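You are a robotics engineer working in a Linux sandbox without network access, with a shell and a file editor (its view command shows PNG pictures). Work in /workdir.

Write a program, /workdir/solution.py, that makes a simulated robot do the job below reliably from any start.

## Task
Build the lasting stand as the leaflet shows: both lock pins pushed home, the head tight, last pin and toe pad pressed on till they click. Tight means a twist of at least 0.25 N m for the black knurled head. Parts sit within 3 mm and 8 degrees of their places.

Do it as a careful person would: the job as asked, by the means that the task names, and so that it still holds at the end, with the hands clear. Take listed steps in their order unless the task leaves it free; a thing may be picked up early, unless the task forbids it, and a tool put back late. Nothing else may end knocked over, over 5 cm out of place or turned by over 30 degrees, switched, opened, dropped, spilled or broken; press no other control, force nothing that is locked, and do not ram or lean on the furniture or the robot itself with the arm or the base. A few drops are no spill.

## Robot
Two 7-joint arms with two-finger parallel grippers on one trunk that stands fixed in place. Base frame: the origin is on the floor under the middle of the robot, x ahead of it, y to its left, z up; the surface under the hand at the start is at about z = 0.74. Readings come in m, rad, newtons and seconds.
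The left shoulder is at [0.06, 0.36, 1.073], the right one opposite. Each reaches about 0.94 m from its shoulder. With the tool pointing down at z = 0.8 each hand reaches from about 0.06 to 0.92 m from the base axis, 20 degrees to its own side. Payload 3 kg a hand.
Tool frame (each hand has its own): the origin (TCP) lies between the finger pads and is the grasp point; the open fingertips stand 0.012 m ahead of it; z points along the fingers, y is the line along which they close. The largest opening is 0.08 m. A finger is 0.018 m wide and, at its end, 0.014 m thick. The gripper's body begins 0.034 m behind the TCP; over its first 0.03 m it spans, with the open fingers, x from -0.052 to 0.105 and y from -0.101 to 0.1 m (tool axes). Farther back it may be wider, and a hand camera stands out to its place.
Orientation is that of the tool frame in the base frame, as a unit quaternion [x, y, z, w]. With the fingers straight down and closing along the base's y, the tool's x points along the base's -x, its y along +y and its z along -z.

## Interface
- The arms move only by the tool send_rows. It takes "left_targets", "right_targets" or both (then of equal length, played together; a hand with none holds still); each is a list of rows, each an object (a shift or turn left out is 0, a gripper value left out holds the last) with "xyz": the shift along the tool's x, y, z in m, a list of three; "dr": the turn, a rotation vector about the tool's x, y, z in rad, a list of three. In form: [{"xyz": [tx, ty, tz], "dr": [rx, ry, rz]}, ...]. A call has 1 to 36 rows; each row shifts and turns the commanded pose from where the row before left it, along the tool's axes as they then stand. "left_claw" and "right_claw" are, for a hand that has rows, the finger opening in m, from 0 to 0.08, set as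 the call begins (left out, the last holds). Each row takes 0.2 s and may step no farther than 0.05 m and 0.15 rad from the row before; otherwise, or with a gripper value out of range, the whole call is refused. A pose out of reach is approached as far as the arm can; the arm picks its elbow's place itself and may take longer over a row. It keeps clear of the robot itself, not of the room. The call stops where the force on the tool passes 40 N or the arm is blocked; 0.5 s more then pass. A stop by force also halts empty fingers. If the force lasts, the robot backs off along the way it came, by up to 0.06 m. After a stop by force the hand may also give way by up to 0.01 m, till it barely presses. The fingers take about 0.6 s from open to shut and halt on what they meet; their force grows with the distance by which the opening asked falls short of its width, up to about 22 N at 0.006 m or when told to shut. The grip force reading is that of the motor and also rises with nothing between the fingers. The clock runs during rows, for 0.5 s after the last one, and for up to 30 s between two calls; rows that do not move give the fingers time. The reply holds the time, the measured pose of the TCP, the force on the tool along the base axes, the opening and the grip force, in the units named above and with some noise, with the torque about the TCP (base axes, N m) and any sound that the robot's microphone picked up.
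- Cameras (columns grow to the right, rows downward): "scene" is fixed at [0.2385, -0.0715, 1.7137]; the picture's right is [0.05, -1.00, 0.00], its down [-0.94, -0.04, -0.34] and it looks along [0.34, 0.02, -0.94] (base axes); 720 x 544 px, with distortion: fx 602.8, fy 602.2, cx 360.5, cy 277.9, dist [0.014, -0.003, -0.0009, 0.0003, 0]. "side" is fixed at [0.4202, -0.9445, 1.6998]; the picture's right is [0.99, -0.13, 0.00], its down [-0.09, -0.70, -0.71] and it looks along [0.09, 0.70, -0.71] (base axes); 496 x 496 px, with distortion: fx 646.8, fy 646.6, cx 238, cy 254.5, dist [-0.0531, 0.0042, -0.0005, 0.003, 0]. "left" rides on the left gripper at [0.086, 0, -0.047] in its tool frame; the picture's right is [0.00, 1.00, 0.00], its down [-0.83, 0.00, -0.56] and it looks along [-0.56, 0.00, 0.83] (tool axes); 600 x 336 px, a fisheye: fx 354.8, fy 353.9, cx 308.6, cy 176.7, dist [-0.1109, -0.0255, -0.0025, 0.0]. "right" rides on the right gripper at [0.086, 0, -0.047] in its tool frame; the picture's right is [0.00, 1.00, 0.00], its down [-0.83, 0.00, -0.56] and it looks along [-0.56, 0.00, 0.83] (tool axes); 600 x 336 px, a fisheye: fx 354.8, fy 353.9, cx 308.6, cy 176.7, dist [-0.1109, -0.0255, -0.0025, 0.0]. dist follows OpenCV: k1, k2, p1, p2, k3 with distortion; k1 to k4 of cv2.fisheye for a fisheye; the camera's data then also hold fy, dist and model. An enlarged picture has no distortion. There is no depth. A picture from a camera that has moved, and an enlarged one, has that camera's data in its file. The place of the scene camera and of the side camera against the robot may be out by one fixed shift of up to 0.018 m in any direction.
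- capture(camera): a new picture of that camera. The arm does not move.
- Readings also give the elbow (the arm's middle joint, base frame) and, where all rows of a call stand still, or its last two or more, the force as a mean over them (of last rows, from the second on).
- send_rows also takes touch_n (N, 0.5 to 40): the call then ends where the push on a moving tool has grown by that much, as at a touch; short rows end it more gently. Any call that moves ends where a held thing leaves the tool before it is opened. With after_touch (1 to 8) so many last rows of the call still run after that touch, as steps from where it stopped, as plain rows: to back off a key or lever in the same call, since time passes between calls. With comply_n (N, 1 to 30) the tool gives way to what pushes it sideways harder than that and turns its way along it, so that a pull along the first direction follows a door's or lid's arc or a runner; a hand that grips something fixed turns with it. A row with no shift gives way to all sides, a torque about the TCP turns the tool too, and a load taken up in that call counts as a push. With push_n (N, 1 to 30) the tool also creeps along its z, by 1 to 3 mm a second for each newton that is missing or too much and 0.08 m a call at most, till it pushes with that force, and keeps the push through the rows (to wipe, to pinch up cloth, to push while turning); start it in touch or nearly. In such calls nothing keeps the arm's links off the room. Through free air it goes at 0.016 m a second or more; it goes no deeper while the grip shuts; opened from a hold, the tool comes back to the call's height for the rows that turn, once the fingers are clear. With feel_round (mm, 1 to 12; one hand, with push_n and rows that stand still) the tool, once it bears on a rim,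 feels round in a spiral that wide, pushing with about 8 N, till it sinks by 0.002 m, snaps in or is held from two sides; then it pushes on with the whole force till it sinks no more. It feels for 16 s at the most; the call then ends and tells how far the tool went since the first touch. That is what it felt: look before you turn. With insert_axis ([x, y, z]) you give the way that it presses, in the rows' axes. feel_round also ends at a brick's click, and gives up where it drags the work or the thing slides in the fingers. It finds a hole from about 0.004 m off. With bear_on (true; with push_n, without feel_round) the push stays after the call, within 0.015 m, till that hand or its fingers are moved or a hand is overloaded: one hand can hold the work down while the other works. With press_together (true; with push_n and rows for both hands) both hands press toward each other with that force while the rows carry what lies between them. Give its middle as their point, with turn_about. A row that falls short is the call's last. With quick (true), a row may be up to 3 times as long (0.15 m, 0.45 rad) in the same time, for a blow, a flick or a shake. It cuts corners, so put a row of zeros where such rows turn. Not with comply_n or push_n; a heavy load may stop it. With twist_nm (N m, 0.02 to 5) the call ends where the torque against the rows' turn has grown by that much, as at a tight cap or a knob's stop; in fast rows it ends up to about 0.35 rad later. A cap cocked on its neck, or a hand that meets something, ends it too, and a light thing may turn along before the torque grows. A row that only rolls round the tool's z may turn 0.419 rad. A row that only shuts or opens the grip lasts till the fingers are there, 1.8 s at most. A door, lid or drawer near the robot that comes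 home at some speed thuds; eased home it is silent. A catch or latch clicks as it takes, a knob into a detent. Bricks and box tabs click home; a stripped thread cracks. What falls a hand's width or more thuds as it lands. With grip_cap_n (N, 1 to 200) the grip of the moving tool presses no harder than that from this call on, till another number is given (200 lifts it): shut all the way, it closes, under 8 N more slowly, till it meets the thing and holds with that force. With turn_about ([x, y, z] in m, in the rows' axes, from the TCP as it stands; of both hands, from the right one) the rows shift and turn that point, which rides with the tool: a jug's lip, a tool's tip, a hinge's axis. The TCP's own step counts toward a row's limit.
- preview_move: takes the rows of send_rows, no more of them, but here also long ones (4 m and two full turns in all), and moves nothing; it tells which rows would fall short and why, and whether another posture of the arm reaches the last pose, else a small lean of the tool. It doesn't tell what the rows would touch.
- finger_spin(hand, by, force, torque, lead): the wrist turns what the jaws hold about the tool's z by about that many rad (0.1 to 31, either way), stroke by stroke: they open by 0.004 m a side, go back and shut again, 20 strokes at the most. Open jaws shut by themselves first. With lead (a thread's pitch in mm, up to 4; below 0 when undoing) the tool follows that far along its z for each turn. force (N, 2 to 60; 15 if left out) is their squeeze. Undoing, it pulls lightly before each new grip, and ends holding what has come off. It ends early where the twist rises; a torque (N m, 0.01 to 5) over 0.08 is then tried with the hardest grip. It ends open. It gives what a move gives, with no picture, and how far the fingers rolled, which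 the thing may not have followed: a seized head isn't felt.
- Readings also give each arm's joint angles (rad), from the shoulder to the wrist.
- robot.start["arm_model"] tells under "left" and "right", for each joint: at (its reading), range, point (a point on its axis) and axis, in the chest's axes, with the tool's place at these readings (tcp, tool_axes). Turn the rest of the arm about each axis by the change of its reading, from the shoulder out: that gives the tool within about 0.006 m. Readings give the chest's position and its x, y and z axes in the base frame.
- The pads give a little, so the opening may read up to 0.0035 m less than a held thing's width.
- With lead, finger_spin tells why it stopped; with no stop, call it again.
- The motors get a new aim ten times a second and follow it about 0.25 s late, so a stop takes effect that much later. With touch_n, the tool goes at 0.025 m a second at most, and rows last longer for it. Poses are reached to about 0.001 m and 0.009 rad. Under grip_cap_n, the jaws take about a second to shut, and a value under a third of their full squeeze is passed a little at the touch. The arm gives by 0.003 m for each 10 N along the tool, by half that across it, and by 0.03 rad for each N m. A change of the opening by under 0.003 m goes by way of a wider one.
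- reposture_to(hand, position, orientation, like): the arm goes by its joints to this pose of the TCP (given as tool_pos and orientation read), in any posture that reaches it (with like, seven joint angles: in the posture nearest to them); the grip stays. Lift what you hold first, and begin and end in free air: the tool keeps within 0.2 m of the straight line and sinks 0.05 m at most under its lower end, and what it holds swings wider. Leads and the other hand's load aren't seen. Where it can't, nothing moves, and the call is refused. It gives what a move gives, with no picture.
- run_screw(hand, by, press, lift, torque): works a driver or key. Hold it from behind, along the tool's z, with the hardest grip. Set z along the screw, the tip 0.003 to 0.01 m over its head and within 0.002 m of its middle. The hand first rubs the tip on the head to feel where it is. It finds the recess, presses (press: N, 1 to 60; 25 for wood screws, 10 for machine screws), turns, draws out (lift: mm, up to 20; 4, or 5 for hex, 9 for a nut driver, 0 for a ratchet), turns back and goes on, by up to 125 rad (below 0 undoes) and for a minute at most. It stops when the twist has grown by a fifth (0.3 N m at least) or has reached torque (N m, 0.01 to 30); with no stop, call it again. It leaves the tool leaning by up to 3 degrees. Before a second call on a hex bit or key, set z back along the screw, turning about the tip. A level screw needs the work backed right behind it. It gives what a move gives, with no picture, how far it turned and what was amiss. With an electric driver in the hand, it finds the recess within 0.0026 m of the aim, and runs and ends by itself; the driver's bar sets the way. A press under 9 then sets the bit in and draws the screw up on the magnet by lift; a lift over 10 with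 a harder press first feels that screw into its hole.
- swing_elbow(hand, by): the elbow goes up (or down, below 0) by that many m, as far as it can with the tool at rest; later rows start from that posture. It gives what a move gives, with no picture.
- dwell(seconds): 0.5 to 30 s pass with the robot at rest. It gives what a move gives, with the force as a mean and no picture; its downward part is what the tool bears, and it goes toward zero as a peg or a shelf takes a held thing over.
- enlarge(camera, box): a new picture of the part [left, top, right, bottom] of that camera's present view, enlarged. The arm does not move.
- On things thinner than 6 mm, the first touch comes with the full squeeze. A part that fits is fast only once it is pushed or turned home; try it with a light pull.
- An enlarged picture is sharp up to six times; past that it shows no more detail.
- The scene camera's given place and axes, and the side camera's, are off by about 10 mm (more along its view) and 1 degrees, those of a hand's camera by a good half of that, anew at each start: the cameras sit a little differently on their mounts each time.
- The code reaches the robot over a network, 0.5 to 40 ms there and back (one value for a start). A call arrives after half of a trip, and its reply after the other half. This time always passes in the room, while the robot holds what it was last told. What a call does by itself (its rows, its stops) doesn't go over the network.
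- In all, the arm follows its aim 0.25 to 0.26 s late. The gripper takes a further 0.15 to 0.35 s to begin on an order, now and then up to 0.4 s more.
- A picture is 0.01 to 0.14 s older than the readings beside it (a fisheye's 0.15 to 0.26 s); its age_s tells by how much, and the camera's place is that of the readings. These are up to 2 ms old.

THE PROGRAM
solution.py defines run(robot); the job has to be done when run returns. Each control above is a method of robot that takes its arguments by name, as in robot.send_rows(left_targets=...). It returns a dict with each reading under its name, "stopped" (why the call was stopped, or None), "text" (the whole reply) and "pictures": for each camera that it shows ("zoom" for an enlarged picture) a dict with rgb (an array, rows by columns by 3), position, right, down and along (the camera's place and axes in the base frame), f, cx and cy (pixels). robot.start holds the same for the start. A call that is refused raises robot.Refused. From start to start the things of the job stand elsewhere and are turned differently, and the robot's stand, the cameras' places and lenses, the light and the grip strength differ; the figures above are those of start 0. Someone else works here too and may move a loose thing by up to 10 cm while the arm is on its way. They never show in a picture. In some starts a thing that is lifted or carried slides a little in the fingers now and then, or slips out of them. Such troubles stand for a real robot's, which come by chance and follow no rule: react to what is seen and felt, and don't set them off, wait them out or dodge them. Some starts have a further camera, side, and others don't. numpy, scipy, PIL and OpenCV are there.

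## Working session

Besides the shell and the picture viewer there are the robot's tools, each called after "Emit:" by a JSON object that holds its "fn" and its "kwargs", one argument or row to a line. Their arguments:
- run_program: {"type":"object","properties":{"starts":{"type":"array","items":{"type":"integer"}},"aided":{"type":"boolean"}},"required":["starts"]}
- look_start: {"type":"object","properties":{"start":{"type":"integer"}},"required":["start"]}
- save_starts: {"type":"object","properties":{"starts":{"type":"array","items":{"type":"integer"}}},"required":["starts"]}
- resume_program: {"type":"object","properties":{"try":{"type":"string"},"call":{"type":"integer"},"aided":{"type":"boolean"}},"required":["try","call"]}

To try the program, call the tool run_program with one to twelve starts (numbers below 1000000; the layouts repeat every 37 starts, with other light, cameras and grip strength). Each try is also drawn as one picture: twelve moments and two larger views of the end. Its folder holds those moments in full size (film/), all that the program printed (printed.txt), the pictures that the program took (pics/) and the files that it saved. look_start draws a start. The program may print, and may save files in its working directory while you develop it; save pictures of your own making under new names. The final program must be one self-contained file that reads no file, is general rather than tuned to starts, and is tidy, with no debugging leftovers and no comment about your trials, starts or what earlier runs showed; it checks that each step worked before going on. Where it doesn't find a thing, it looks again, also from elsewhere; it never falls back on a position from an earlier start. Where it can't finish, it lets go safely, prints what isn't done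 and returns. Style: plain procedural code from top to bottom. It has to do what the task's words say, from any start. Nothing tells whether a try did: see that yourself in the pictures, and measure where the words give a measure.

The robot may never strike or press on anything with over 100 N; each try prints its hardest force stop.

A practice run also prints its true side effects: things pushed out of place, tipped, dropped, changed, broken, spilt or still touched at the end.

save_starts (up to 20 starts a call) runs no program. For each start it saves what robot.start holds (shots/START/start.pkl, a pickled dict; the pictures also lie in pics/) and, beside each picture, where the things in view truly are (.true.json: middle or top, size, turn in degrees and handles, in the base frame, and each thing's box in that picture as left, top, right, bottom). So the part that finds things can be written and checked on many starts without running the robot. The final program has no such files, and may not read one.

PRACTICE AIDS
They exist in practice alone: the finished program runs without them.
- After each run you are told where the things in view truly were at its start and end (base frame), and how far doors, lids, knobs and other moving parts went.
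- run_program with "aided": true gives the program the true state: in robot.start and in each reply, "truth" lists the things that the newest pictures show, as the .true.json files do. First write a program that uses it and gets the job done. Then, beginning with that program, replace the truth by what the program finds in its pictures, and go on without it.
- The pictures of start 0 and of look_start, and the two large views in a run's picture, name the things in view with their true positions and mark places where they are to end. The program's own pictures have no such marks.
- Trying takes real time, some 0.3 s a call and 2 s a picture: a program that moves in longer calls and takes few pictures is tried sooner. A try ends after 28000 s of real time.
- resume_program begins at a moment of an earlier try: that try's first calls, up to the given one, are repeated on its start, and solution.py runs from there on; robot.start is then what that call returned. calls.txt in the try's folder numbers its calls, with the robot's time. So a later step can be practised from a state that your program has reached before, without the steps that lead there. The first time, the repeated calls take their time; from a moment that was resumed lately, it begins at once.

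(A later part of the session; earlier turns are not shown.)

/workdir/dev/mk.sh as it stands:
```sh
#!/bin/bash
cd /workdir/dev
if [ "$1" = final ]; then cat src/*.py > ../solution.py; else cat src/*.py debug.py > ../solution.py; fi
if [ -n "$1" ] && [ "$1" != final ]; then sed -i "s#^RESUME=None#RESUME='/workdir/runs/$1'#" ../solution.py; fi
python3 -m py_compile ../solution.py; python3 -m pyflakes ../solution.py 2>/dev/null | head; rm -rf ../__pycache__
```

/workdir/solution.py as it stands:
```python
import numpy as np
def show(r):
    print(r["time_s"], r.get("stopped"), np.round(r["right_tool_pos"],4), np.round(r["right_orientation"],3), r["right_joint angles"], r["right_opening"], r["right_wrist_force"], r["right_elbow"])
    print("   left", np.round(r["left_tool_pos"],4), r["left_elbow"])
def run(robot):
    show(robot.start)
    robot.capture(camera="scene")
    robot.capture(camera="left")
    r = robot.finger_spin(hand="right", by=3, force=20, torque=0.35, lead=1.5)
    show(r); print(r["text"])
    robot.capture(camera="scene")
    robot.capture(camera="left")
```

Emit:
{"fn": "resume_program", "kwargs": {
  "try": "048_start175",
  "call": 383
}}

```text
start 175: the program ran to its end; ended at 537 s after 5 calls; force stops 1, the hardest at 40 N; side effects: jack head is still touched; picture: runs/049_start175/film.png
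truly, at the start (base frame, m): steel column middle [0.573, 0.084, 0.823], turned -134.0 degrees; red lock pin middle [0.625, -0.27, 0.765], turned -90.0 degrees; yellow tack holder middle [0.634, 0.234, 0.765], turned 37.0 degrees; brass height ring middle [0.523, 0.148, 0.746], turned 117.0 degrees; blue toe arm middle [0.83, 0.012, 0.775], turned -85.0 degrees; square toe post middle [0.79, -0.28, 0.801], turned -90.0 degrees; white lock pin middle [0.62, -0.34, 0.765], turned -90.0 degrees; black knurled head middle [0.538, 0.003, 0.763], turned 76.0 degrees; steel last pin middle [0.79, -0.38, 0.792], turned -90.0 degrees; rubber toe pad middle [0.712, -0.431, 0.763], turned 81.0 degrees; stand kit board middle [0.705, -0.08, 0.759], turned -90.0 degrees; green cast foot middle [0.725, -0.079, 0.785], turned -90.0 degrees
truly, at the end (base frame, m): steel column middle [0.725, -0.037, 0.846], turned -91.0 degrees; red lock pin middle [0.703, -0.036, 0.799], turned -91.0 degrees; yellow tack holder middle [0.727, 0.0, 0.868], turned -92.0 degrees; brass height ring middle [0.725, -0.037, 0.872], turned 136.0 degrees; blue toe arm middle [0.725, -0.112, 0.894], turned -91.0 degrees; square toe post middle [0.79, -0.28, 0.801], turned -90.0 degrees; white lock pin middle [0.62, -0.34, 0.765], turned -90.0 degrees; black knurled head middle [0.725, -0.038, 0.925], turned -135.0 degrees; steel last pin middle [0.79, -0.38, 0.792], turned -90.0 degrees; rubber toe pad middle [0.712, -0.431, 0.763], turned 81.0 degrees; green cast foot middle [0.725, -0.08, 0.785], turned -91.0 degrees; stand kit board middle [0.705, -0.08, 0.759], turned -90.0 degrees; stand leaflet middle [1.01, 0.077, 0.873], turned -95.0 degrees
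536.3 None [ 0.7249 -0.0371  0.9285] [0.26  0.966 0.006 0.003] [0.869, 0.834, -0.599, 1.328, 0.489, 1.114, 0.74] 0.0477 [-0.3, 0.3, 0.4] [0.2747, -0.1738, 1.2351]
   left [0.4399 0.4656 1.0541] [-0.0203, 0.3719, 1.3897]
537.4 the force on the tool passed its limit at 40 N (the readings are from after the stop); the commanded pose is now the measured one [ 0.7251 -0.0368  0.9269] [0.26  0.966 0.002 0.002] [0.869, 0.84, -0.599, 1.321, 0.485, 1.119, 0.742] 0.048 [0.9, 0.1, -0.6] [0.277, -0.1737, 1.2324]
   left [0.4399 0.4654 1.0542] [-0.0203, 0.3719, 1.3897]
time_s: 537.4
left_tool_pos: [0.4399, 0.4654, 1.0542]
left_orientation: [0.481, 0.832, -0.14, 0.237]
left_wrist_force: [0.8, -0.4, 0.5]
left_ft_torque: [0.01, 0.01, 0.04]
left_opening: 0.0799
left_grip_force: 0.1
left_joint angles: [-0.169, -0.478, -0.295, 2.639, 0.515, 0.981, -1.778]
left_elbow: [-0.0203, 0.3719, 1.3897]
right_tool_pos: [0.7251, -0.0368, 0.9269]
right_orientation: [0.26, 0.966, 0.002, 0.002]
right_wrist_force: [0.9, 0.1, -0.6]
right_ft_torque: [0.03, 0.03, 0.0]
right_opening: 0.048
right_grip_force: 0.8
right_joint angles: [0.869, 0.84, -0.599, 1.321, 0.485, 1.119, 0.742]
right_elbow: [0.277, -0.1737, 1.2324]
chest position: [0.0001, 0.0001, 1.073]
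chest axes: [[1.0, 0.0, -0.0001], [0.0, 1.0, 0.0001], [0.0001, -0.0001, 1.0]]
stops so far: 1, the hardest at 40 N
stopped: the force on the tool passed its limit at 40 N (the readings are from after the stop); the commanded pose is now the measured one
fingers rolled: 0.0
strokes: 0
```

```bash
cd /workdir && cp dev/solution_final_048.py solution.py && sed -n 200,260p dev/src/a_shapes.py; ls runs/049_start175/pics runs/049_start175/film
```

```text
        "arm": make_shape(
            [lathed((21, 0), (21, 22)), slab(22, 140, 0, 22, (0, -75)), slab(34, 34, 0, 42, (0, -150))],
            [(square(18.7, 22), Z), (square(18.7, 0), -Z), (square(14.8, 42, (0, -150)), Z),
             cross_hole(3.5, -17, -150, 28)]),
        "head": make_shape(
            [lathed((18.8, 0), (18.8, 17)), lathed((18, 16), (18, 31), (17, 32))],
            [(circle(4.8, 32), Z), (circle(5.5, 0), -Z), (circle(18, 21), Z), (circle(18, 22), -Z)], folds=12),
        "last pin": make_shape([lathed((3, 0), (4, 1), (4, 10)), lathed((10, 9), (10, 21)),
                                lathed((5, 20), (5, 48), (3, 54))], skin_step=3, folds=12),
        "post": make_shape([squared((11, 0), (14, 1.2), (14, 93.8), (11, 95))],
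                           [cross_hole(3.5, -7, 0, 22), cross_hole(3.5, 7, 0, 22)], folds=2),
        "white pin": lock_pin_shape(3, 23),
        "pad": make_shape([np.vstack([slab(30, 56, 0, 17, corner=6), oblong(28, 54, 18, corner=5)])],
                          [(square(14.6, 0), -Z)], folds=2),
    }


def gripper_shapes():
    """The gripper's body in the tool frame, and the finger on its +y side with the pad at y = 0."""
    palm = np.vstack([oblong(40, 204, -34), slab(56, 204, -105, -60)])
    stalk = np.vstack([oblong(16, 16, -100, (28, 0)), oblong(16, 16, -84, (28, 0)), slab(16, 16, -82, -64, (85, 0))])
    body = [palm, slab(24, 32, -80, -44, (-40, 0)), stalk, slab(35, 34, -80, -48, (93, 0)),
            lathed((45, -105), (45, -293), sides=12), slab(50, 180, -150, -108)]
    finger = [slab(18, 14, -4, 12, (0, 7)), np.vstack([oblong(18, 10, -4, (0, 9)), slab(21, 16, -34, -24, (0, 18))])]
    return make_shape(body, [], 20, 18), make_shape(finger, [], 5, 7)
runs/049_start175/film:
00_0s.png
01_33s.png
02_53s.png
03_83s.png
04_125s.png
05_165s.png
06_199s.png
07_272s.png
08_346s.png
09_426s.png
10_503s.png
11_537s.png

runs/049_start175/pics:
423_scene.json
423_scene.png
424_left.json
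424_left.png
426_scene.json
426_scene.png
427_left.json
427_left.png
```

View /workdir/runs/049_start175/film.png

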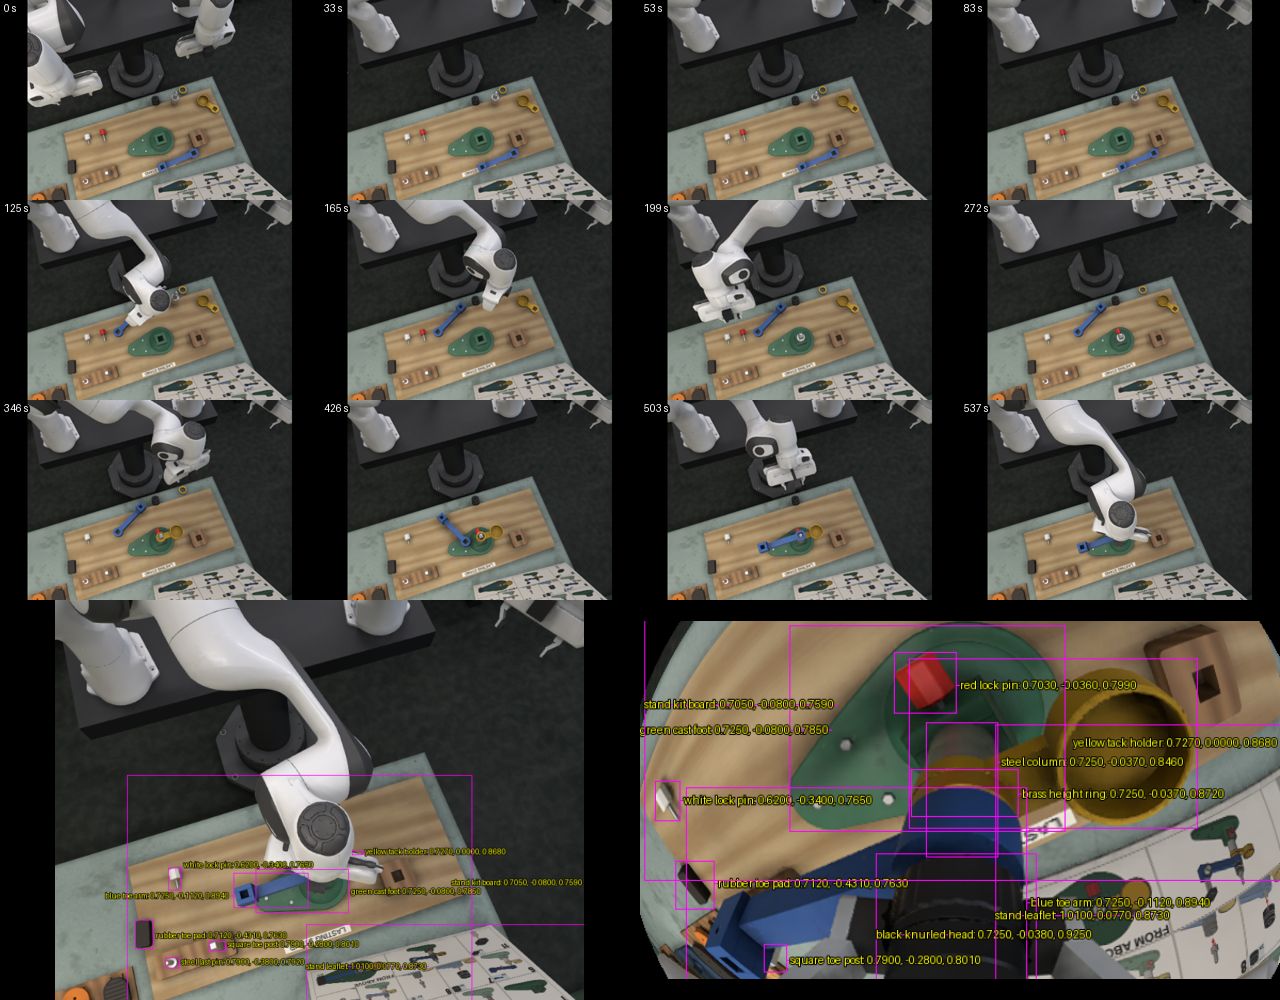

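```bash
cd /workdir && dev/mk.sh final && cmp solution.py dev/solution_final_048.py && grep -n -E "open\(|pickle|truth|RESUME|imwrite" solution.py
```

```text
(no output)
```

Emit:
{"fn": "run_program", "kwargs": {
  "starts": [179,180,181,182,183,184,185,186,187,188,189,190]
}}

```text
start 179: the program ran to its end; ended at 860 s after 590 calls; force stops 0; side effects: none; picture: runs/050_start179/film.png
truly, at the start (base frame, m): steel column middle [0.694, 0.342, 0.823], turned -89.0 degrees; red lock pin middle [0.525, -0.12, 0.765], turned -90.0 degrees; yellow tack holder middle [0.454, 0.312, 0.765], turned 175.0 degrees; brass height ring middle [0.645, 0.41, 0.76], turned 31.0 degrees; blue toe arm middle [0.431, -0.044, 0.767], turned -94.0 degrees; square toe post middle [0.69, -0.13, 0.801], turned -90.0 degrees; white lock pin middle [0.52, -0.19, 0.765], turned -90.0 degrees; black knurled head middle [0.73, 0.126, 0.77], turned -80.0 degrees; steel last pin middle [0.69, -0.23, 0.792], turned -90.0 degrees; rubber toe pad middle [0.56, -0.308, 0.755], turned -87.0 degrees; green cast foot middle [0.625, 0.071, 0.785], turned -90.0 degrees; stand kit board middle [0.605, 0.07, 0.759], turned -90.0 degrees; black heel top piece middle [0.707, -0.357, 0.759], turned 0.0 degrees; left-foot cork filler middle [0.814, -0.356, 0.757], turned 0.0 degrees; orange heel lift middle [0.703, -0.438, 0.758], turned 0.0 degrees
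truly, at the end (base frame, m): steel column middle [0.625, 0.114, 0.846], turned -90.0 degrees; red lock pin middle [0.605, 0.115, 0.8], turned -91.0 degrees; yellow tack holder middle [0.626, 0.151, 0.868], turned -91.0 degrees; brass height ring middle [0.625, 0.114, 0.872], turned -84.0 degrees; blue toe arm middle [0.624, 0.04, 0.898], turned -91.0 degrees; square toe post middle [0.623, -0.037, 0.928], turned -91.0 degrees; white lock pin middle [0.604, -0.036, 0.902], turned -91.0 degrees; black knurled head middle [0.626, 0.113, 0.916], turned -88.0 degrees; steel last pin middle [0.626, 0.112, 0.95], turned -106.0 degrees; rubber toe pad middle [0.624, -0.038, 0.977], turned -91.0 degrees; orange heel lift middle [0.703, -0.438, 0.758], turned 0.0 degrees; black heel top piece middle [0.707, -0.357, 0.759], turned 0.0 degrees
The stand is built.

start 180: the program ran to its end; ended at 783 s after 580 calls; force stops 0; side effects: none; picture: runs/050_start180/film.png
truly, at the start (base frame, m): steel column middle [0.831, 0.406, 0.823], turned 145.0 degrees; red lock pin middle [0.625, -0.12, 0.765], turned -90.0 degrees; yellow tack holder middle [0.566, 0.332, 0.765], turned -19.0 degrees; brass height ring middle [0.526, 0.24, 0.746], turned 41.0 degrees; blue toe arm middle [0.603, 0.067, 0.775], turned -90.0 degrees; square toe post middle [0.79, -0.13, 0.801], turned -90.0 degrees; white lock pin middle [0.62, -0.19, 0.765], turned -90.0 degrees; black knurled head middle [0.56, -0.221, 0.77], turned -79.0 degrees; steel last pin middle [0.79, -0.23, 0.792], turned -90.0 degrees; rubber toe pad middle [0.536, -0.086, 0.749], turned 170.0 degrees; green cast foot middle [0.725, 0.071, 0.785], turned -90.0 degrees; stand kit board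 middle [0.705, 0.07, 0.759], turned -90.0 degrees; black heel top piece middle [0.807, -0.357, 0.759], turned 0.0 degrees
truly, at the end (base frame, m): steel column middle [0.726, 0.114, 0.846], turned 90.0 degrees; red lock pin middle [0.706, 0.115, 0.8], turned -91.0 degrees; yellow tack holder middle [0.726, 0.15, 0.868], turned -90.0 degrees; brass height ring middle [0.726, 0.113, 0.872], turned -77.0 degrees; blue toe arm middle [0.725, 0.04, 0.898], turned -91.0 degrees; square toe post middle [0.725, -0.038, 0.928], turned -91.0 degrees; white lock pin middle [0.706, -0.037, 0.902], turned -90.0 degrees; black knurled head middle [0.726, 0.112, 0.916], turned -5.0 degrees; steel last pin middle [0.726, 0.112, 0.95], turned -71.0 degrees; rubber toe pad middle [0.725, -0.039, 0.977], turned 90.0 degrees
The stand is built.

start 181: the program ran to its end; ended at 917 s after 655 calls; force stops 0; side effects: none; picture: runs/050_start181/film.png
truly, at the start (base frame, m): steel column middle [0.476, 0.109, 0.823], turned 89.0 degrees; red lock pin middle [0.475, -0.22, 0.765], turned -90.0 degrees; yellow tack holder middle [0.492, 0.257, 0.765], turned -166.0 degrees; brass height ring middle [0.595, 0.307, 0.76], turned -15.0 degrees; blue toe arm middle [0.418, 0.051, 0.775], turned 89.0 degrees; square toe post middle [0.64, -0.23, 0.801], turned -90.0 degrees; white lock pin middle [0.47, -0.29, 0.765], turned -90.0 degrees; black knurled head middle [0.479, -0.412, 0.762], turned -109.0 degrees; steel last pin middle [0.64, -0.33, 0.792], turned -90.0 degrees; rubber toe pad middle [0.411, -0.258, 0.763], turned -9.0 degrees; green cast foot middle [0.575, -0.029, 0.785], turned -90.0 degrees; stand leaflet middle [0.889, 0.096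, 0.873], turned -88.0 degrees; stand kit board middle [0.555, -0.03, 0.759], turned -90.0 degrees; black heel top piece middle [0.658, -0.457, 0.759], turned 0.0 degrees; left-foot cork filler middle [0.764, -0.456, 0.757], turned 0.0 degrees; orange heel lift middle [0.653, -0.538, 0.758], turned 0.0 degrees
truly, at the end (base frame, m): steel column middle [0.574, 0.013, 0.846], turned 90.0 degrees; red lock pin middle [0.555, 0.014, 0.799], turned -91.0 degrees; yellow tack holder middle [0.574, 0.049, 0.868], turned -90.0 degrees; brass height ring middle [0.574, 0.012, 0.872], turned 126.0 degrees; blue toe arm middle [0.573, -0.061, 0.898], turned -91.0 degrees; square toe post middle [0.571, -0.139, 0.928], turned -91.0 degrees; white lock pin middle [0.553, -0.138, 0.902], turned -90.0 degrees; black knurled head middle [0.574, 0.011, 0.916], turned 75.0 degrees; steel last pin middle [0.574, 0.011, 0.95], turned -97.0 degrees; rubber toe pad middle [0.571, -0.14, 0.977], turned 89.0 degrees; black heel top piece middle [0.658, -0.457, 0.759], turned 0.0 degrees; orange heel lift middle [0.653, -0.538, 0.758], turned 0.0 degrees; cream heel lift middle [0.733, -0.538, 0.758], turned 0.0 degrees; left-foot cork filler middle [0.764, -0.456, 0.757], turned 0.0 degrees
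The stand is built.

start 182: the program ran to its end; ended at 880 s after 577 calls; force stops 0; side effects: none; picture: runs/050_start182/film.png
truly, at the start (base frame, m): steel column middle [0.647, 0.274, 0.823], turned 144.0 degrees; red lock pin middle [0.675, -0.12, 0.765], turned -90.0 degrees; yellow tack holder middle [0.84, 0.396, 0.765], turned 80.0 degrees; brass height ring middle [0.756, 0.238, 0.76], turned -100.0 degrees; blue toe arm middle [0.619, 0.092, 0.775], turned 58.0 degrees; square toe post middle [0.84, -0.13, 0.801], turned -90.0 degrees; white lock pin middle [0.67, -0.19, 0.765], turned -90.0 degrees; black knurled head middle [0.933, -0.265, 0.758], turned -88.0 degrees; steel last pin middle [0.84, -0.23, 0.792], turned -90.0 degrees; rubber toe pad middle [0.679, -0.255, 0.763], turned 116.0 degrees; black heel top piece middle [0.857, -0.357, 0.759], turned 0.0 degrees; stand kit board middle [0.755, 0.07, 0.759], turned -90.0 degrees; green cast foot middle [0.775, 0.071, 0.785], turned -90.0 degrees; orange heel lift middle [0.853, -0.438, 0.758], turned 0.0 degrees; left-foot cork filler middle [0.964, -0.356, 0.757], turned 0.0 degrees
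truly, at the end (base frame, m): steel column middle [0.775, 0.115, 0.846], turned 90.0 degrees; red lock pin middle [0.756, 0.116, 0.799], turned -91.0 degrees; yellow tack holder middle [0.776, 0.151, 0.868], turned -90.0 degrees; brass height ring middle [0.775, 0.113, 0.872], turned 131.0 degrees; blue toe arm middle [0.773, 0.041, 0.898], turned -92.0 degrees; square toe post middle [0.84, -0.13, 0.801], turned -90.0 degrees; white lock pin middle [0.67, -0.19, 0.765], turned -90.0 degrees; black knurled head middle [0.775, 0.114, 0.916], turned -119.0 degrees; steel last pin middle [0.755, 0.022, 0.775], turned -100.0 degrees; rubber toe pad middle [0.679, -0.255, 0.763], turned 116.0 degrees
Not done: last pin, post, white pin, pad

start 183: the program ran to its end; ended at 928 s after 615 calls; force stops 0; side effects: none; picture: runs/050_start183/film.png
truly, at the start (base frame, m): steel column middle [0.787, 0.437, 0.823], turned -177.0 degrees; red lock pin middle [0.575, -0.07, 0.765], turned -90.0 degrees; yellow tack holder middle [0.518, 0.445, 0.765], turned 38.0 degrees; brass height ring middle [0.654, 0.313, 0.76], turned -135.0 degrees; blue toe arm middle [0.507, 0.126, 0.776], turned 121.0 degrees; square toe post middle [0.74, -0.08, 0.801], turned -90.0 degrees; white lock pin middle [0.57, -0.14, 0.765], turned -90.0 degrees; black knurled head middle [0.839, -0.082, 0.759], turned -94.0 degrees; steel last pin middle [0.74, -0.18, 0.792], turned -90.0 degrees; rubber toe pad middle [0.592, -0.203, 0.763], turned 162.0 degrees; green cast foot middle [0.675, 0.121, 0.785], turned -90.0 degrees; stand kit board middle [0.655, 0.12, 0.759], turned -90.0 degrees
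truly, at the end (base frame, m): steel column middle [0.675, 0.164, 0.846], turned -90.0 degrees; red lock pin middle [0.656, 0.165, 0.799], turned -91.0 degrees; yellow tack holder middle [0.676, 0.2, 0.868], turned -90.0 degrees; brass height ring middle [0.675, 0.163, 0.872], turned -37.0 degrees; blue toe arm middle [0.675, 0.09, 0.898], turned -91.0 degrees; square toe post middle [0.674, 0.012, 0.928], turned -91.0 degrees; white lock pin middle [0.655, 0.013, 0.902], turned -91.0 degrees; black knurled head middle [0.675, 0.162, 0.916], turned -78.0 degrees; steel last pin middle [0.675, 0.162, 0.95], turned -93.0 degrees; rubber toe pad middle [0.674, 0.011, 0.977], turned 89.0 degrees; orange heel lift middle [0.753, -0.388, 0.758], turned 0.0 degrees; black heel top piece middle [0.757, -0.307, 0.759], turned 0.0 degrees
The stand is built.

start 184: the program ran to its end; ended at 805 s after 563 calls; force stops 0; side effects: none; picture: runs/050_start184/film.png
truly, at the start (base frame, m): steel column middle [0.596, 0.143, 0.823], turned 85.0 degrees; red lock pin middle [0.525, -0.22, 0.765], turned -90.0 degrees; yellow tack holder middle [0.537, 0.291, 0.765], turned 112.0 degrees; brass height ring middle [0.438, 0.12, 0.753], turned -92.0 degrees; blue toe arm middle [0.503, -0.033, 0.775], turned -90.0 degrees; square toe post middle [0.69, -0.23, 0.801], turned -90.0 degrees; white lock pin middle [0.52, -0.29, 0.765], turned -90.0 degrees; black knurled head middle [0.785, -0.321, 0.756], turned -91.0 degrees; steel last pin middle [0.69, -0.33, 0.792], turned -90.0 degrees; rubber toe pad middle [0.434, -0.32, 0.756], turned -149.0 degrees; black heel top piece middle [0.708, -0.457, 0.759], turned 0.0 degrees; stand kit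 board middle [0.605, -0.03, 0.759], turned -90.0 degrees; green cast foot middle [0.625, -0.029, 0.785], turned -90.0 degrees; orange heel lift middle [0.703, -0.538, 0.758], turned 0.0 degrees; left-foot cork filler middle [0.814, -0.456, 0.757], turned 0.0 degrees; cream heel lift middle [0.783, -0.538, 0.758], turned 0.0 degrees
truly, at the end (base frame, m): steel column middle [0.625, 0.016, 0.846], turned 89.0 degrees; red lock pin middle [0.605, 0.017, 0.8], turned -92.0 degrees; yellow tack holder middle [0.626, 0.052, 0.868], turned -90.0 degrees; brass height ring middle [0.625, 0.015, 0.872], turned -157.0 degrees; blue toe arm middle [0.624, -0.058, 0.898], turned -91.0 degrees; square toe post middle [0.624, -0.135, 0.928], turned -91.0 degrees; white lock pin middle [0.604, -0.134, 0.902], turned -91.0 degrees; black knurled head middle [0.626, 0.014, 0.916], turned -4.0 degrees; steel last pin middle [0.626, 0.014, 0.95], turned 159.0 degrees; rubber toe pad middle [0.624, -0.136, 0.977], turned -92.0 degrees; orange heel lift middle [0.703, -0.538, 0.758], turned 0.0 degrees; black heel top piece middle [0.708, -0.457, 0.759], turned 0.0 degrees
The stand is built.

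start 185: the program ran to its end; ended at 902 s after 630 calls; force stops 0; side effects: none; picture: runs/050_start185/film.png
truly, at the start (base frame, m): steel column middle [0.467, 0.146, 0.823], turned 48.0 degrees; red lock pin middle [0.525, -0.22, 0.765], turned -90.0 degrees; yellow tack holder middle [0.601, 0.174, 0.765], turned 82.0 degrees; brass height ring middle [0.472, 0.282, 0.76], turned -149.0 degrees; blue toe arm middle [0.474, -0.007, 0.775], turned -74.0 degrees; square toe post middle [0.69, -0.23, 0.801], turned -90.0 degrees; white lock pin middle [0.52, -0.29, 0.765], turned -90.0 degrees; black knurled head middle [0.628, -0.218, 0.77], turned -131.0 degrees; steel last pin middle [0.69, -0.33, 0.792], turned -90.0 degrees; rubber toe pad middle [0.55, -0.376, 0.763], turned 124.0 degrees; green cast foot middle [0.625, -0.029, 0.785], turned -90.0 degrees; stand kit board middle [0.605, -0.03, 0.759], turned -90.0 degrees; black heel top piece middle [0.707, -0.457, 0.759], turned 0.0 degrees; stand leaflet middle [0.938, 0.1, 0.873], turned -79.0 degrees; orange heel lift middle [0.703, -0.538, 0.758], turned 0.0 degrees; left-foot cork filler middle [0.813, -0.457, 0.757], turned 0.0 degrees
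truly, at the end (base frame, m): steel column middle [0.625, 0.014, 0.846], turned 90.0 degrees; red lock pin middle [0.606, 0.015, 0.799], turned -91.0 degrees; yellow tack holder middle [0.625, 0.05, 0.868], turned -90.0 degrees; brass height ring middle [0.625, 0.013, 0.872], turned -162.0 degrees; blue toe arm middle [0.624, -0.06, 0.898], turned -91.0 degrees; square toe post middle [0.622, -0.137, 0.928], turned -91.0 degrees; white lock pin middle [0.603, -0.137, 0.902], turned -90.0 degrees; black knurled head middle [0.625, 0.012, 0.916], turned 127.0 degrees; steel last pin middle [0.625, 0.012, 0.95], turned -153.0 degrees; rubber toe pad middle [0.622, -0.138, 0.977], turned 89.0 degrees; orange heel lift middle [0.703, -0.538, 0.758], turned 0.0 degrees; black heel top piece middle [0.707, -0.457, 0.759], turned 0.0 degrees
The stand is built.

start 186: the program ran to its end; ended at 921 s after 667 calls; force stops 0; side effects: none; picture: runs/050_start186/film.png
truly, at the start (base frame, m): steel column middle [0.543, 0.239, 0.823], turned -29.0 degrees; red lock pin middle [0.525, -0.12, 0.765], turned -90.0 degrees; yellow tack holder middle [0.575, 0.35, 0.765], turned -47.0 degrees; brass height ring middle [0.717, 0.424, 0.76], turned 155.0 degrees; blue toe arm middle [0.504, 0.089, 0.775], turned 75.0 degrees; square toe post middle [0.69, -0.13, 0.801], turned -90.0 degrees; white lock pin middle [0.52, -0.19, 0.765], turned -90.0 degrees; black knurled head middle [0.778, -0.078, 0.756], turned -66.0 degrees; steel last pin middle [0.69, -0.23, 0.792], turned -90.0 degrees; rubber toe pad middle [0.489, -0.248, 0.763], turned -71.0 degrees; green cast foot middle [0.625, 0.071, 0.785], turned -90.0 degrees; black heel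 top piece middle [0.707, -0.357, 0.759], turned 0.0 degrees; stand kit board middle [0.605, 0.07, 0.759], turned -90.0 degrees; orange heel lift middle [0.703, -0.438, 0.758], turned 0.0 degrees
truly, at the end (base frame, m): steel column middle [0.625, 0.114, 0.846], turned -90.0 degrees; red lock pin middle [0.606, 0.116, 0.799], turned -91.0 degrees; yellow tack holder middle [0.625, 0.151, 0.868], turned -90.0 degrees; brass height ring middle [0.625, 0.113, 0.872], turned 129.0 degrees; blue toe arm middle [0.625, 0.04, 0.898], turned -91.0 degrees; square toe post middle [0.624, -0.037, 0.928], turned -91.0 degrees; white lock pin middle [0.606, -0.037, 0.902], turned -90.0 degrees; black knurled head middle [0.625, 0.113, 0.916], turned 85.0 degrees; steel last pin middle [0.625, 0.112, 0.95], turned -86.0 degrees; rubber toe pad middle [0.624, -0.038, 0.977], turned -91.0 degrees; orange heel lift middle [0.703, -0.438, 0.758], turned 0.0 degrees; black heel top piece middle [0.707, -0.357, 0.759], turned 0.0 degrees
The stand is built.

start 187: the program ran to its end; ended at 888 s after 633 calls; force stops 0; side effects: none; picture: runs/050_start187/film.png
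truly, at the start (base frame, m): steel column middle [0.561, 0.004, 0.823], turned -6.0 degrees; red lock pin middle [0.575, -0.22, 0.765], turned -90.0 degrees; yellow tack holder middle [0.539, 0.162, 0.765], turned 14.0 degrees; brass height ring middle [0.558, 0.084, 0.76], turned -85.0 degrees; blue toe arm middle [0.791, -0.179, 0.775], turned -87.0 degrees; square toe post middle [0.74, -0.23, 0.801], turned -90.0 degrees; white lock pin middle [0.57, -0.29, 0.765], turned -90.0 degrees; black knurled head middle [0.482, -0.125, 0.756], turned 175.0 degrees; steel last pin middle [0.74, -0.33, 0.792], turned -90.0 degrees; rubber toe pad middle [0.668, -0.279, 0.763], turned 132.0 degrees; black heel top piece middle [0.758, -0.457, 0.759], turned 0.0 degrees; orange heel lift middle [0.753, -0.538, 0.758], turned 0.0 degrees; green cast foot middle [0.675, -0.029, 0.785], turned -90.0 degrees; stand kit board middle [0.655, -0.03, 0.759], turned -90.0 degrees; cream heel lift middle [0.833, -0.538, 0.758], turned 0.0 degrees; left-foot cork filler middle [0.864, -0.456, 0.757], turned 0.0 degrees
truly, at the end (base frame, m): steel column middle [0.675, 0.015, 0.846], turned 90.0 degrees; red lock pin middle [0.656, 0.016, 0.799], turned -89.0 degrees; yellow tack holder middle [0.675, 0.051, 0.868], turned -91.0 degrees; brass height ring middle [0.675, 0.014, 0.872], turned -159.0 degrees; blue toe arm middle [0.675, -0.059, 0.898], turned -91.0 degrees; square toe post middle [0.674, -0.137, 0.928], turned 90.0 degrees; white lock pin middle [0.656, -0.136, 0.902], turned -90.0 degrees; black knurled head middle [0.675, 0.013, 0.916], turned -92.0 degrees; steel last pin middle [0.675, 0.012, 0.95], turned -89.0 degrees; rubber toe pad middle [0.675,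 -0.138, 0.977], turned -90.0 degrees; orange heel lift middle [0.753, -0.538, 0.758], turned 0.0 degrees; black heel top piece middle [0.758, -0.457, 0.759], turned 0.0 degrees
The stand is built.

start 188: the program ran to its end; ended at 788 s after 557 calls; force stops 0; side effects: none; picture: runs/050_start188/film.png
truly, at the start (base frame, m): steel column middle [0.652, 0.122, 0.823], turned -78.0 degrees; red lock pin middle [0.475, -0.22, 0.765], turned -90.0 degrees; yellow tack holder middle [0.425, 0.206, 0.765], turned 50.0 degrees; brass height ring middle [0.554, 0.305, 0.76], turned 119.0 degrees; blue toe arm middle [0.374, -0.002, 0.761], turned 94.0 degrees; square toe post middle [0.64, -0.23, 0.801], turned -90.0 degrees; white lock pin middle [0.47, -0.29, 0.765], turned -90.0 degrees; black knurled head middle [0.684, -0.221, 0.77], turned 168.0 degrees; steel last pin middle [0.64, -0.33, 0.792], turned -90.0 degrees; rubber toe pad middle [0.572, -0.284, 0.763], turned -147.0 degrees; green cast foot middle [0.575, -0.029, 0.785], turned -90.0 degrees; black heel top piece middle [0.657, -0.457, 0.759], turned 0.0 degrees; left-foot cork filler middle [0.763, -0.457, 0.757], turned 0.0 degrees; stand kit board middle [0.555, -0.03, 0.759], turned -90.0 degrees; stand leaflet middle [0.849, 0.088, 0.873], turned -84.0 degrees; orange heel lift middle [0.653, -0.538, 0.758], turned 0.0 degrees
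truly, at the end (base frame, m): steel column middle [0.575, 0.014, 0.846], turned 90.0 degrees; red lock pin middle [0.556, 0.015, 0.799], turned -91.0 degrees; yellow tack holder middle [0.576, 0.05, 0.868], turned -90.0 degrees; brass height ring middle [0.575, 0.013, 0.872], turned -171.0 degrees; blue toe arm middle [0.575, -0.06, 0.898], turned -90.0 degrees; square toe post middle [0.575, -0.138, 0.928], turned 90.0 degrees; white lock pin middle [0.556, -0.137, 0.902], turned -91.0 degrees; black knurled head middle [0.575, 0.012, 0.916], turned -93.0 degrees; steel last pin middle [0.575, 0.011, 0.95], turned -53.0 degrees; rubber toe pad middle [0.575, -0.139, 0.977], turned -91.0 degrees; black heel top piece middle [0.657, -0.457, 0.759], turned 0.0 degrees; orange heel lift middle [0.653, -0.538, 0.758], turned 0.0 degrees; cream heel lift middle [0.733, -0.538, 0.758], turned 0.0 degrees; left-foot cork filler middle [0.763, -0.457, 0.757], turned 0.0 degrees
The stand is built.

start 189: the program ran to its end; ended at 1052 s after 701 calls; force stops 0; side effects: none; picture: runs/050_start189/film.png
truly, at the start (base frame, m): steel column middle [0.633, 0.23, 0.823], turned -98.0 degrees; red lock pin middle [0.625, -0.12, 0.765], turned -90.0 degrees; yellow tack holder middle [0.644, 0.392, 0.765], turned 46.0 degrees; brass height ring middle [0.564, 0.289, 0.76], turned -164.0 degrees; blue toe arm middle [0.561, 0.057, 0.775], turned -76.0 degrees; square toe post middle [0.79, -0.13, 0.801], turned -90.0 degrees; white lock pin middle [0.62, -0.19, 0.765], turned -90.0 degrees; black knurled head middle [0.567, -0.27, 0.77], turned 45.0 degrees; steel last pin middle [0.79, -0.23, 0.792], turned -90.0 degrees; rubber toe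 pad middle [0.877, -0.271, 0.756], turned 38.0 degrees; green cast foot middle [0.725, 0.071, 0.785], turned -90.0 degrees; stand kit board middle [0.705, 0.07, 0.759], turned -90.0 degrees
truly, at the end (base frame, m): steel column middle [0.725, 0.115, 0.846], turned 90.0 degrees; red lock pin middle [0.706, 0.116, 0.799], turned -91.0 degrees; yellow tack holder middle [0.725, 0.151, 0.868], turned -90.0 degrees; brass height ring middle [0.725, 0.114, 0.872], turned -155.0 degrees; blue toe arm middle [0.724, 0.041, 0.898], turned -91.0 degrees; square toe post middle [0.722, -0.037, 0.928], turned -90.0 degrees; white lock pin middle [0.703, -0.036, 0.902], turned -91.0 degrees; black knurled head middle [0.725, 0.113, 0.916], turned -153.0 degrees; steel last pin middle [0.725, 0.112, 0.95], turned 180.0 degrees; rubber toe pad middle [0.722, -0.038, 0.977], turned 92.0 degrees
The stand is built.

start 190: the program ran to its end; ended at 939 s after 685 calls; force stops 0; side effects: none; picture: runs/050_start190/film.png
truly, at the start (base frame, m): steel column middle [0.603, 0.279, 0.823], turned 94.0 degrees; red lock pin middle [0.525, -0.27, 0.765], turned -90.0 degrees; yellow tack holder middle [0.549, 0.164, 0.765], turned -19.0 degrees; brass height ring middle [0.725, 0.128, 0.76], turned -173.0 degrees; blue toe arm middle [0.444, -0.017, 0.773], turned 106.0 degrees; square toe post middle [0.69, -0.28, 0.801], turned -90.0 degrees; white lock pin middle [0.52, -0.34, 0.765], turned -90.0 degrees; black knurled head middle [0.623, -0.475, 0.756], turned -6.0 degrees; steel last pin middle [0.69, -0.38, 0.792], turned -90.0 degrees; rubber toe pad middle [0.767, -0.396, 0.759], turned -121.0 degrees; stand kit board middle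 [0.605, -0.08, 0.759], turned -90.0 degrees; green cast foot middle [0.625, -0.079, 0.785], turned -90.0 degrees; black heel top piece middle [0.689, -0.509, 0.759], turned 3.0 degrees
truly, at the end (base frame, m): steel column middle [0.625, -0.036, 0.846], turned 90.0 degrees; red lock pin middle [0.606, -0.035, 0.8], turned -91.0 degrees; yellow tack holder middle [0.625, 0.0, 0.868], turned -90.0 degrees; brass height ring middle [0.625, -0.037, 0.872], turned 71.0 degrees; blue toe arm middle [0.623, -0.11, 0.898], turned -91.0 degrees; square toe post middle [0.622, -0.188, 0.928], turned -91.0 degrees; white lock pin middle [0.603, -0.187, 0.902], turned -90.0 degrees; black knurled head middle [0.625, -0.037, 0.916], turned 56.0 degrees; steel last pin middle [0.625, -0.038, 0.95], turned -46.0 degrees; rubber toe pad middle [0.622, -0.189, 0.977], turned -91.0 degrees; black heel top piece middle [0.689, -0.509, 0.759], turned 3.0 degrees; orange heel lift middle [0.688, -0.59, 0.758], turned 3.0 degrees; cream heel lift middle [0.768, -0.587, 0.758], turned 3.0 degrees
The stand is built.
```

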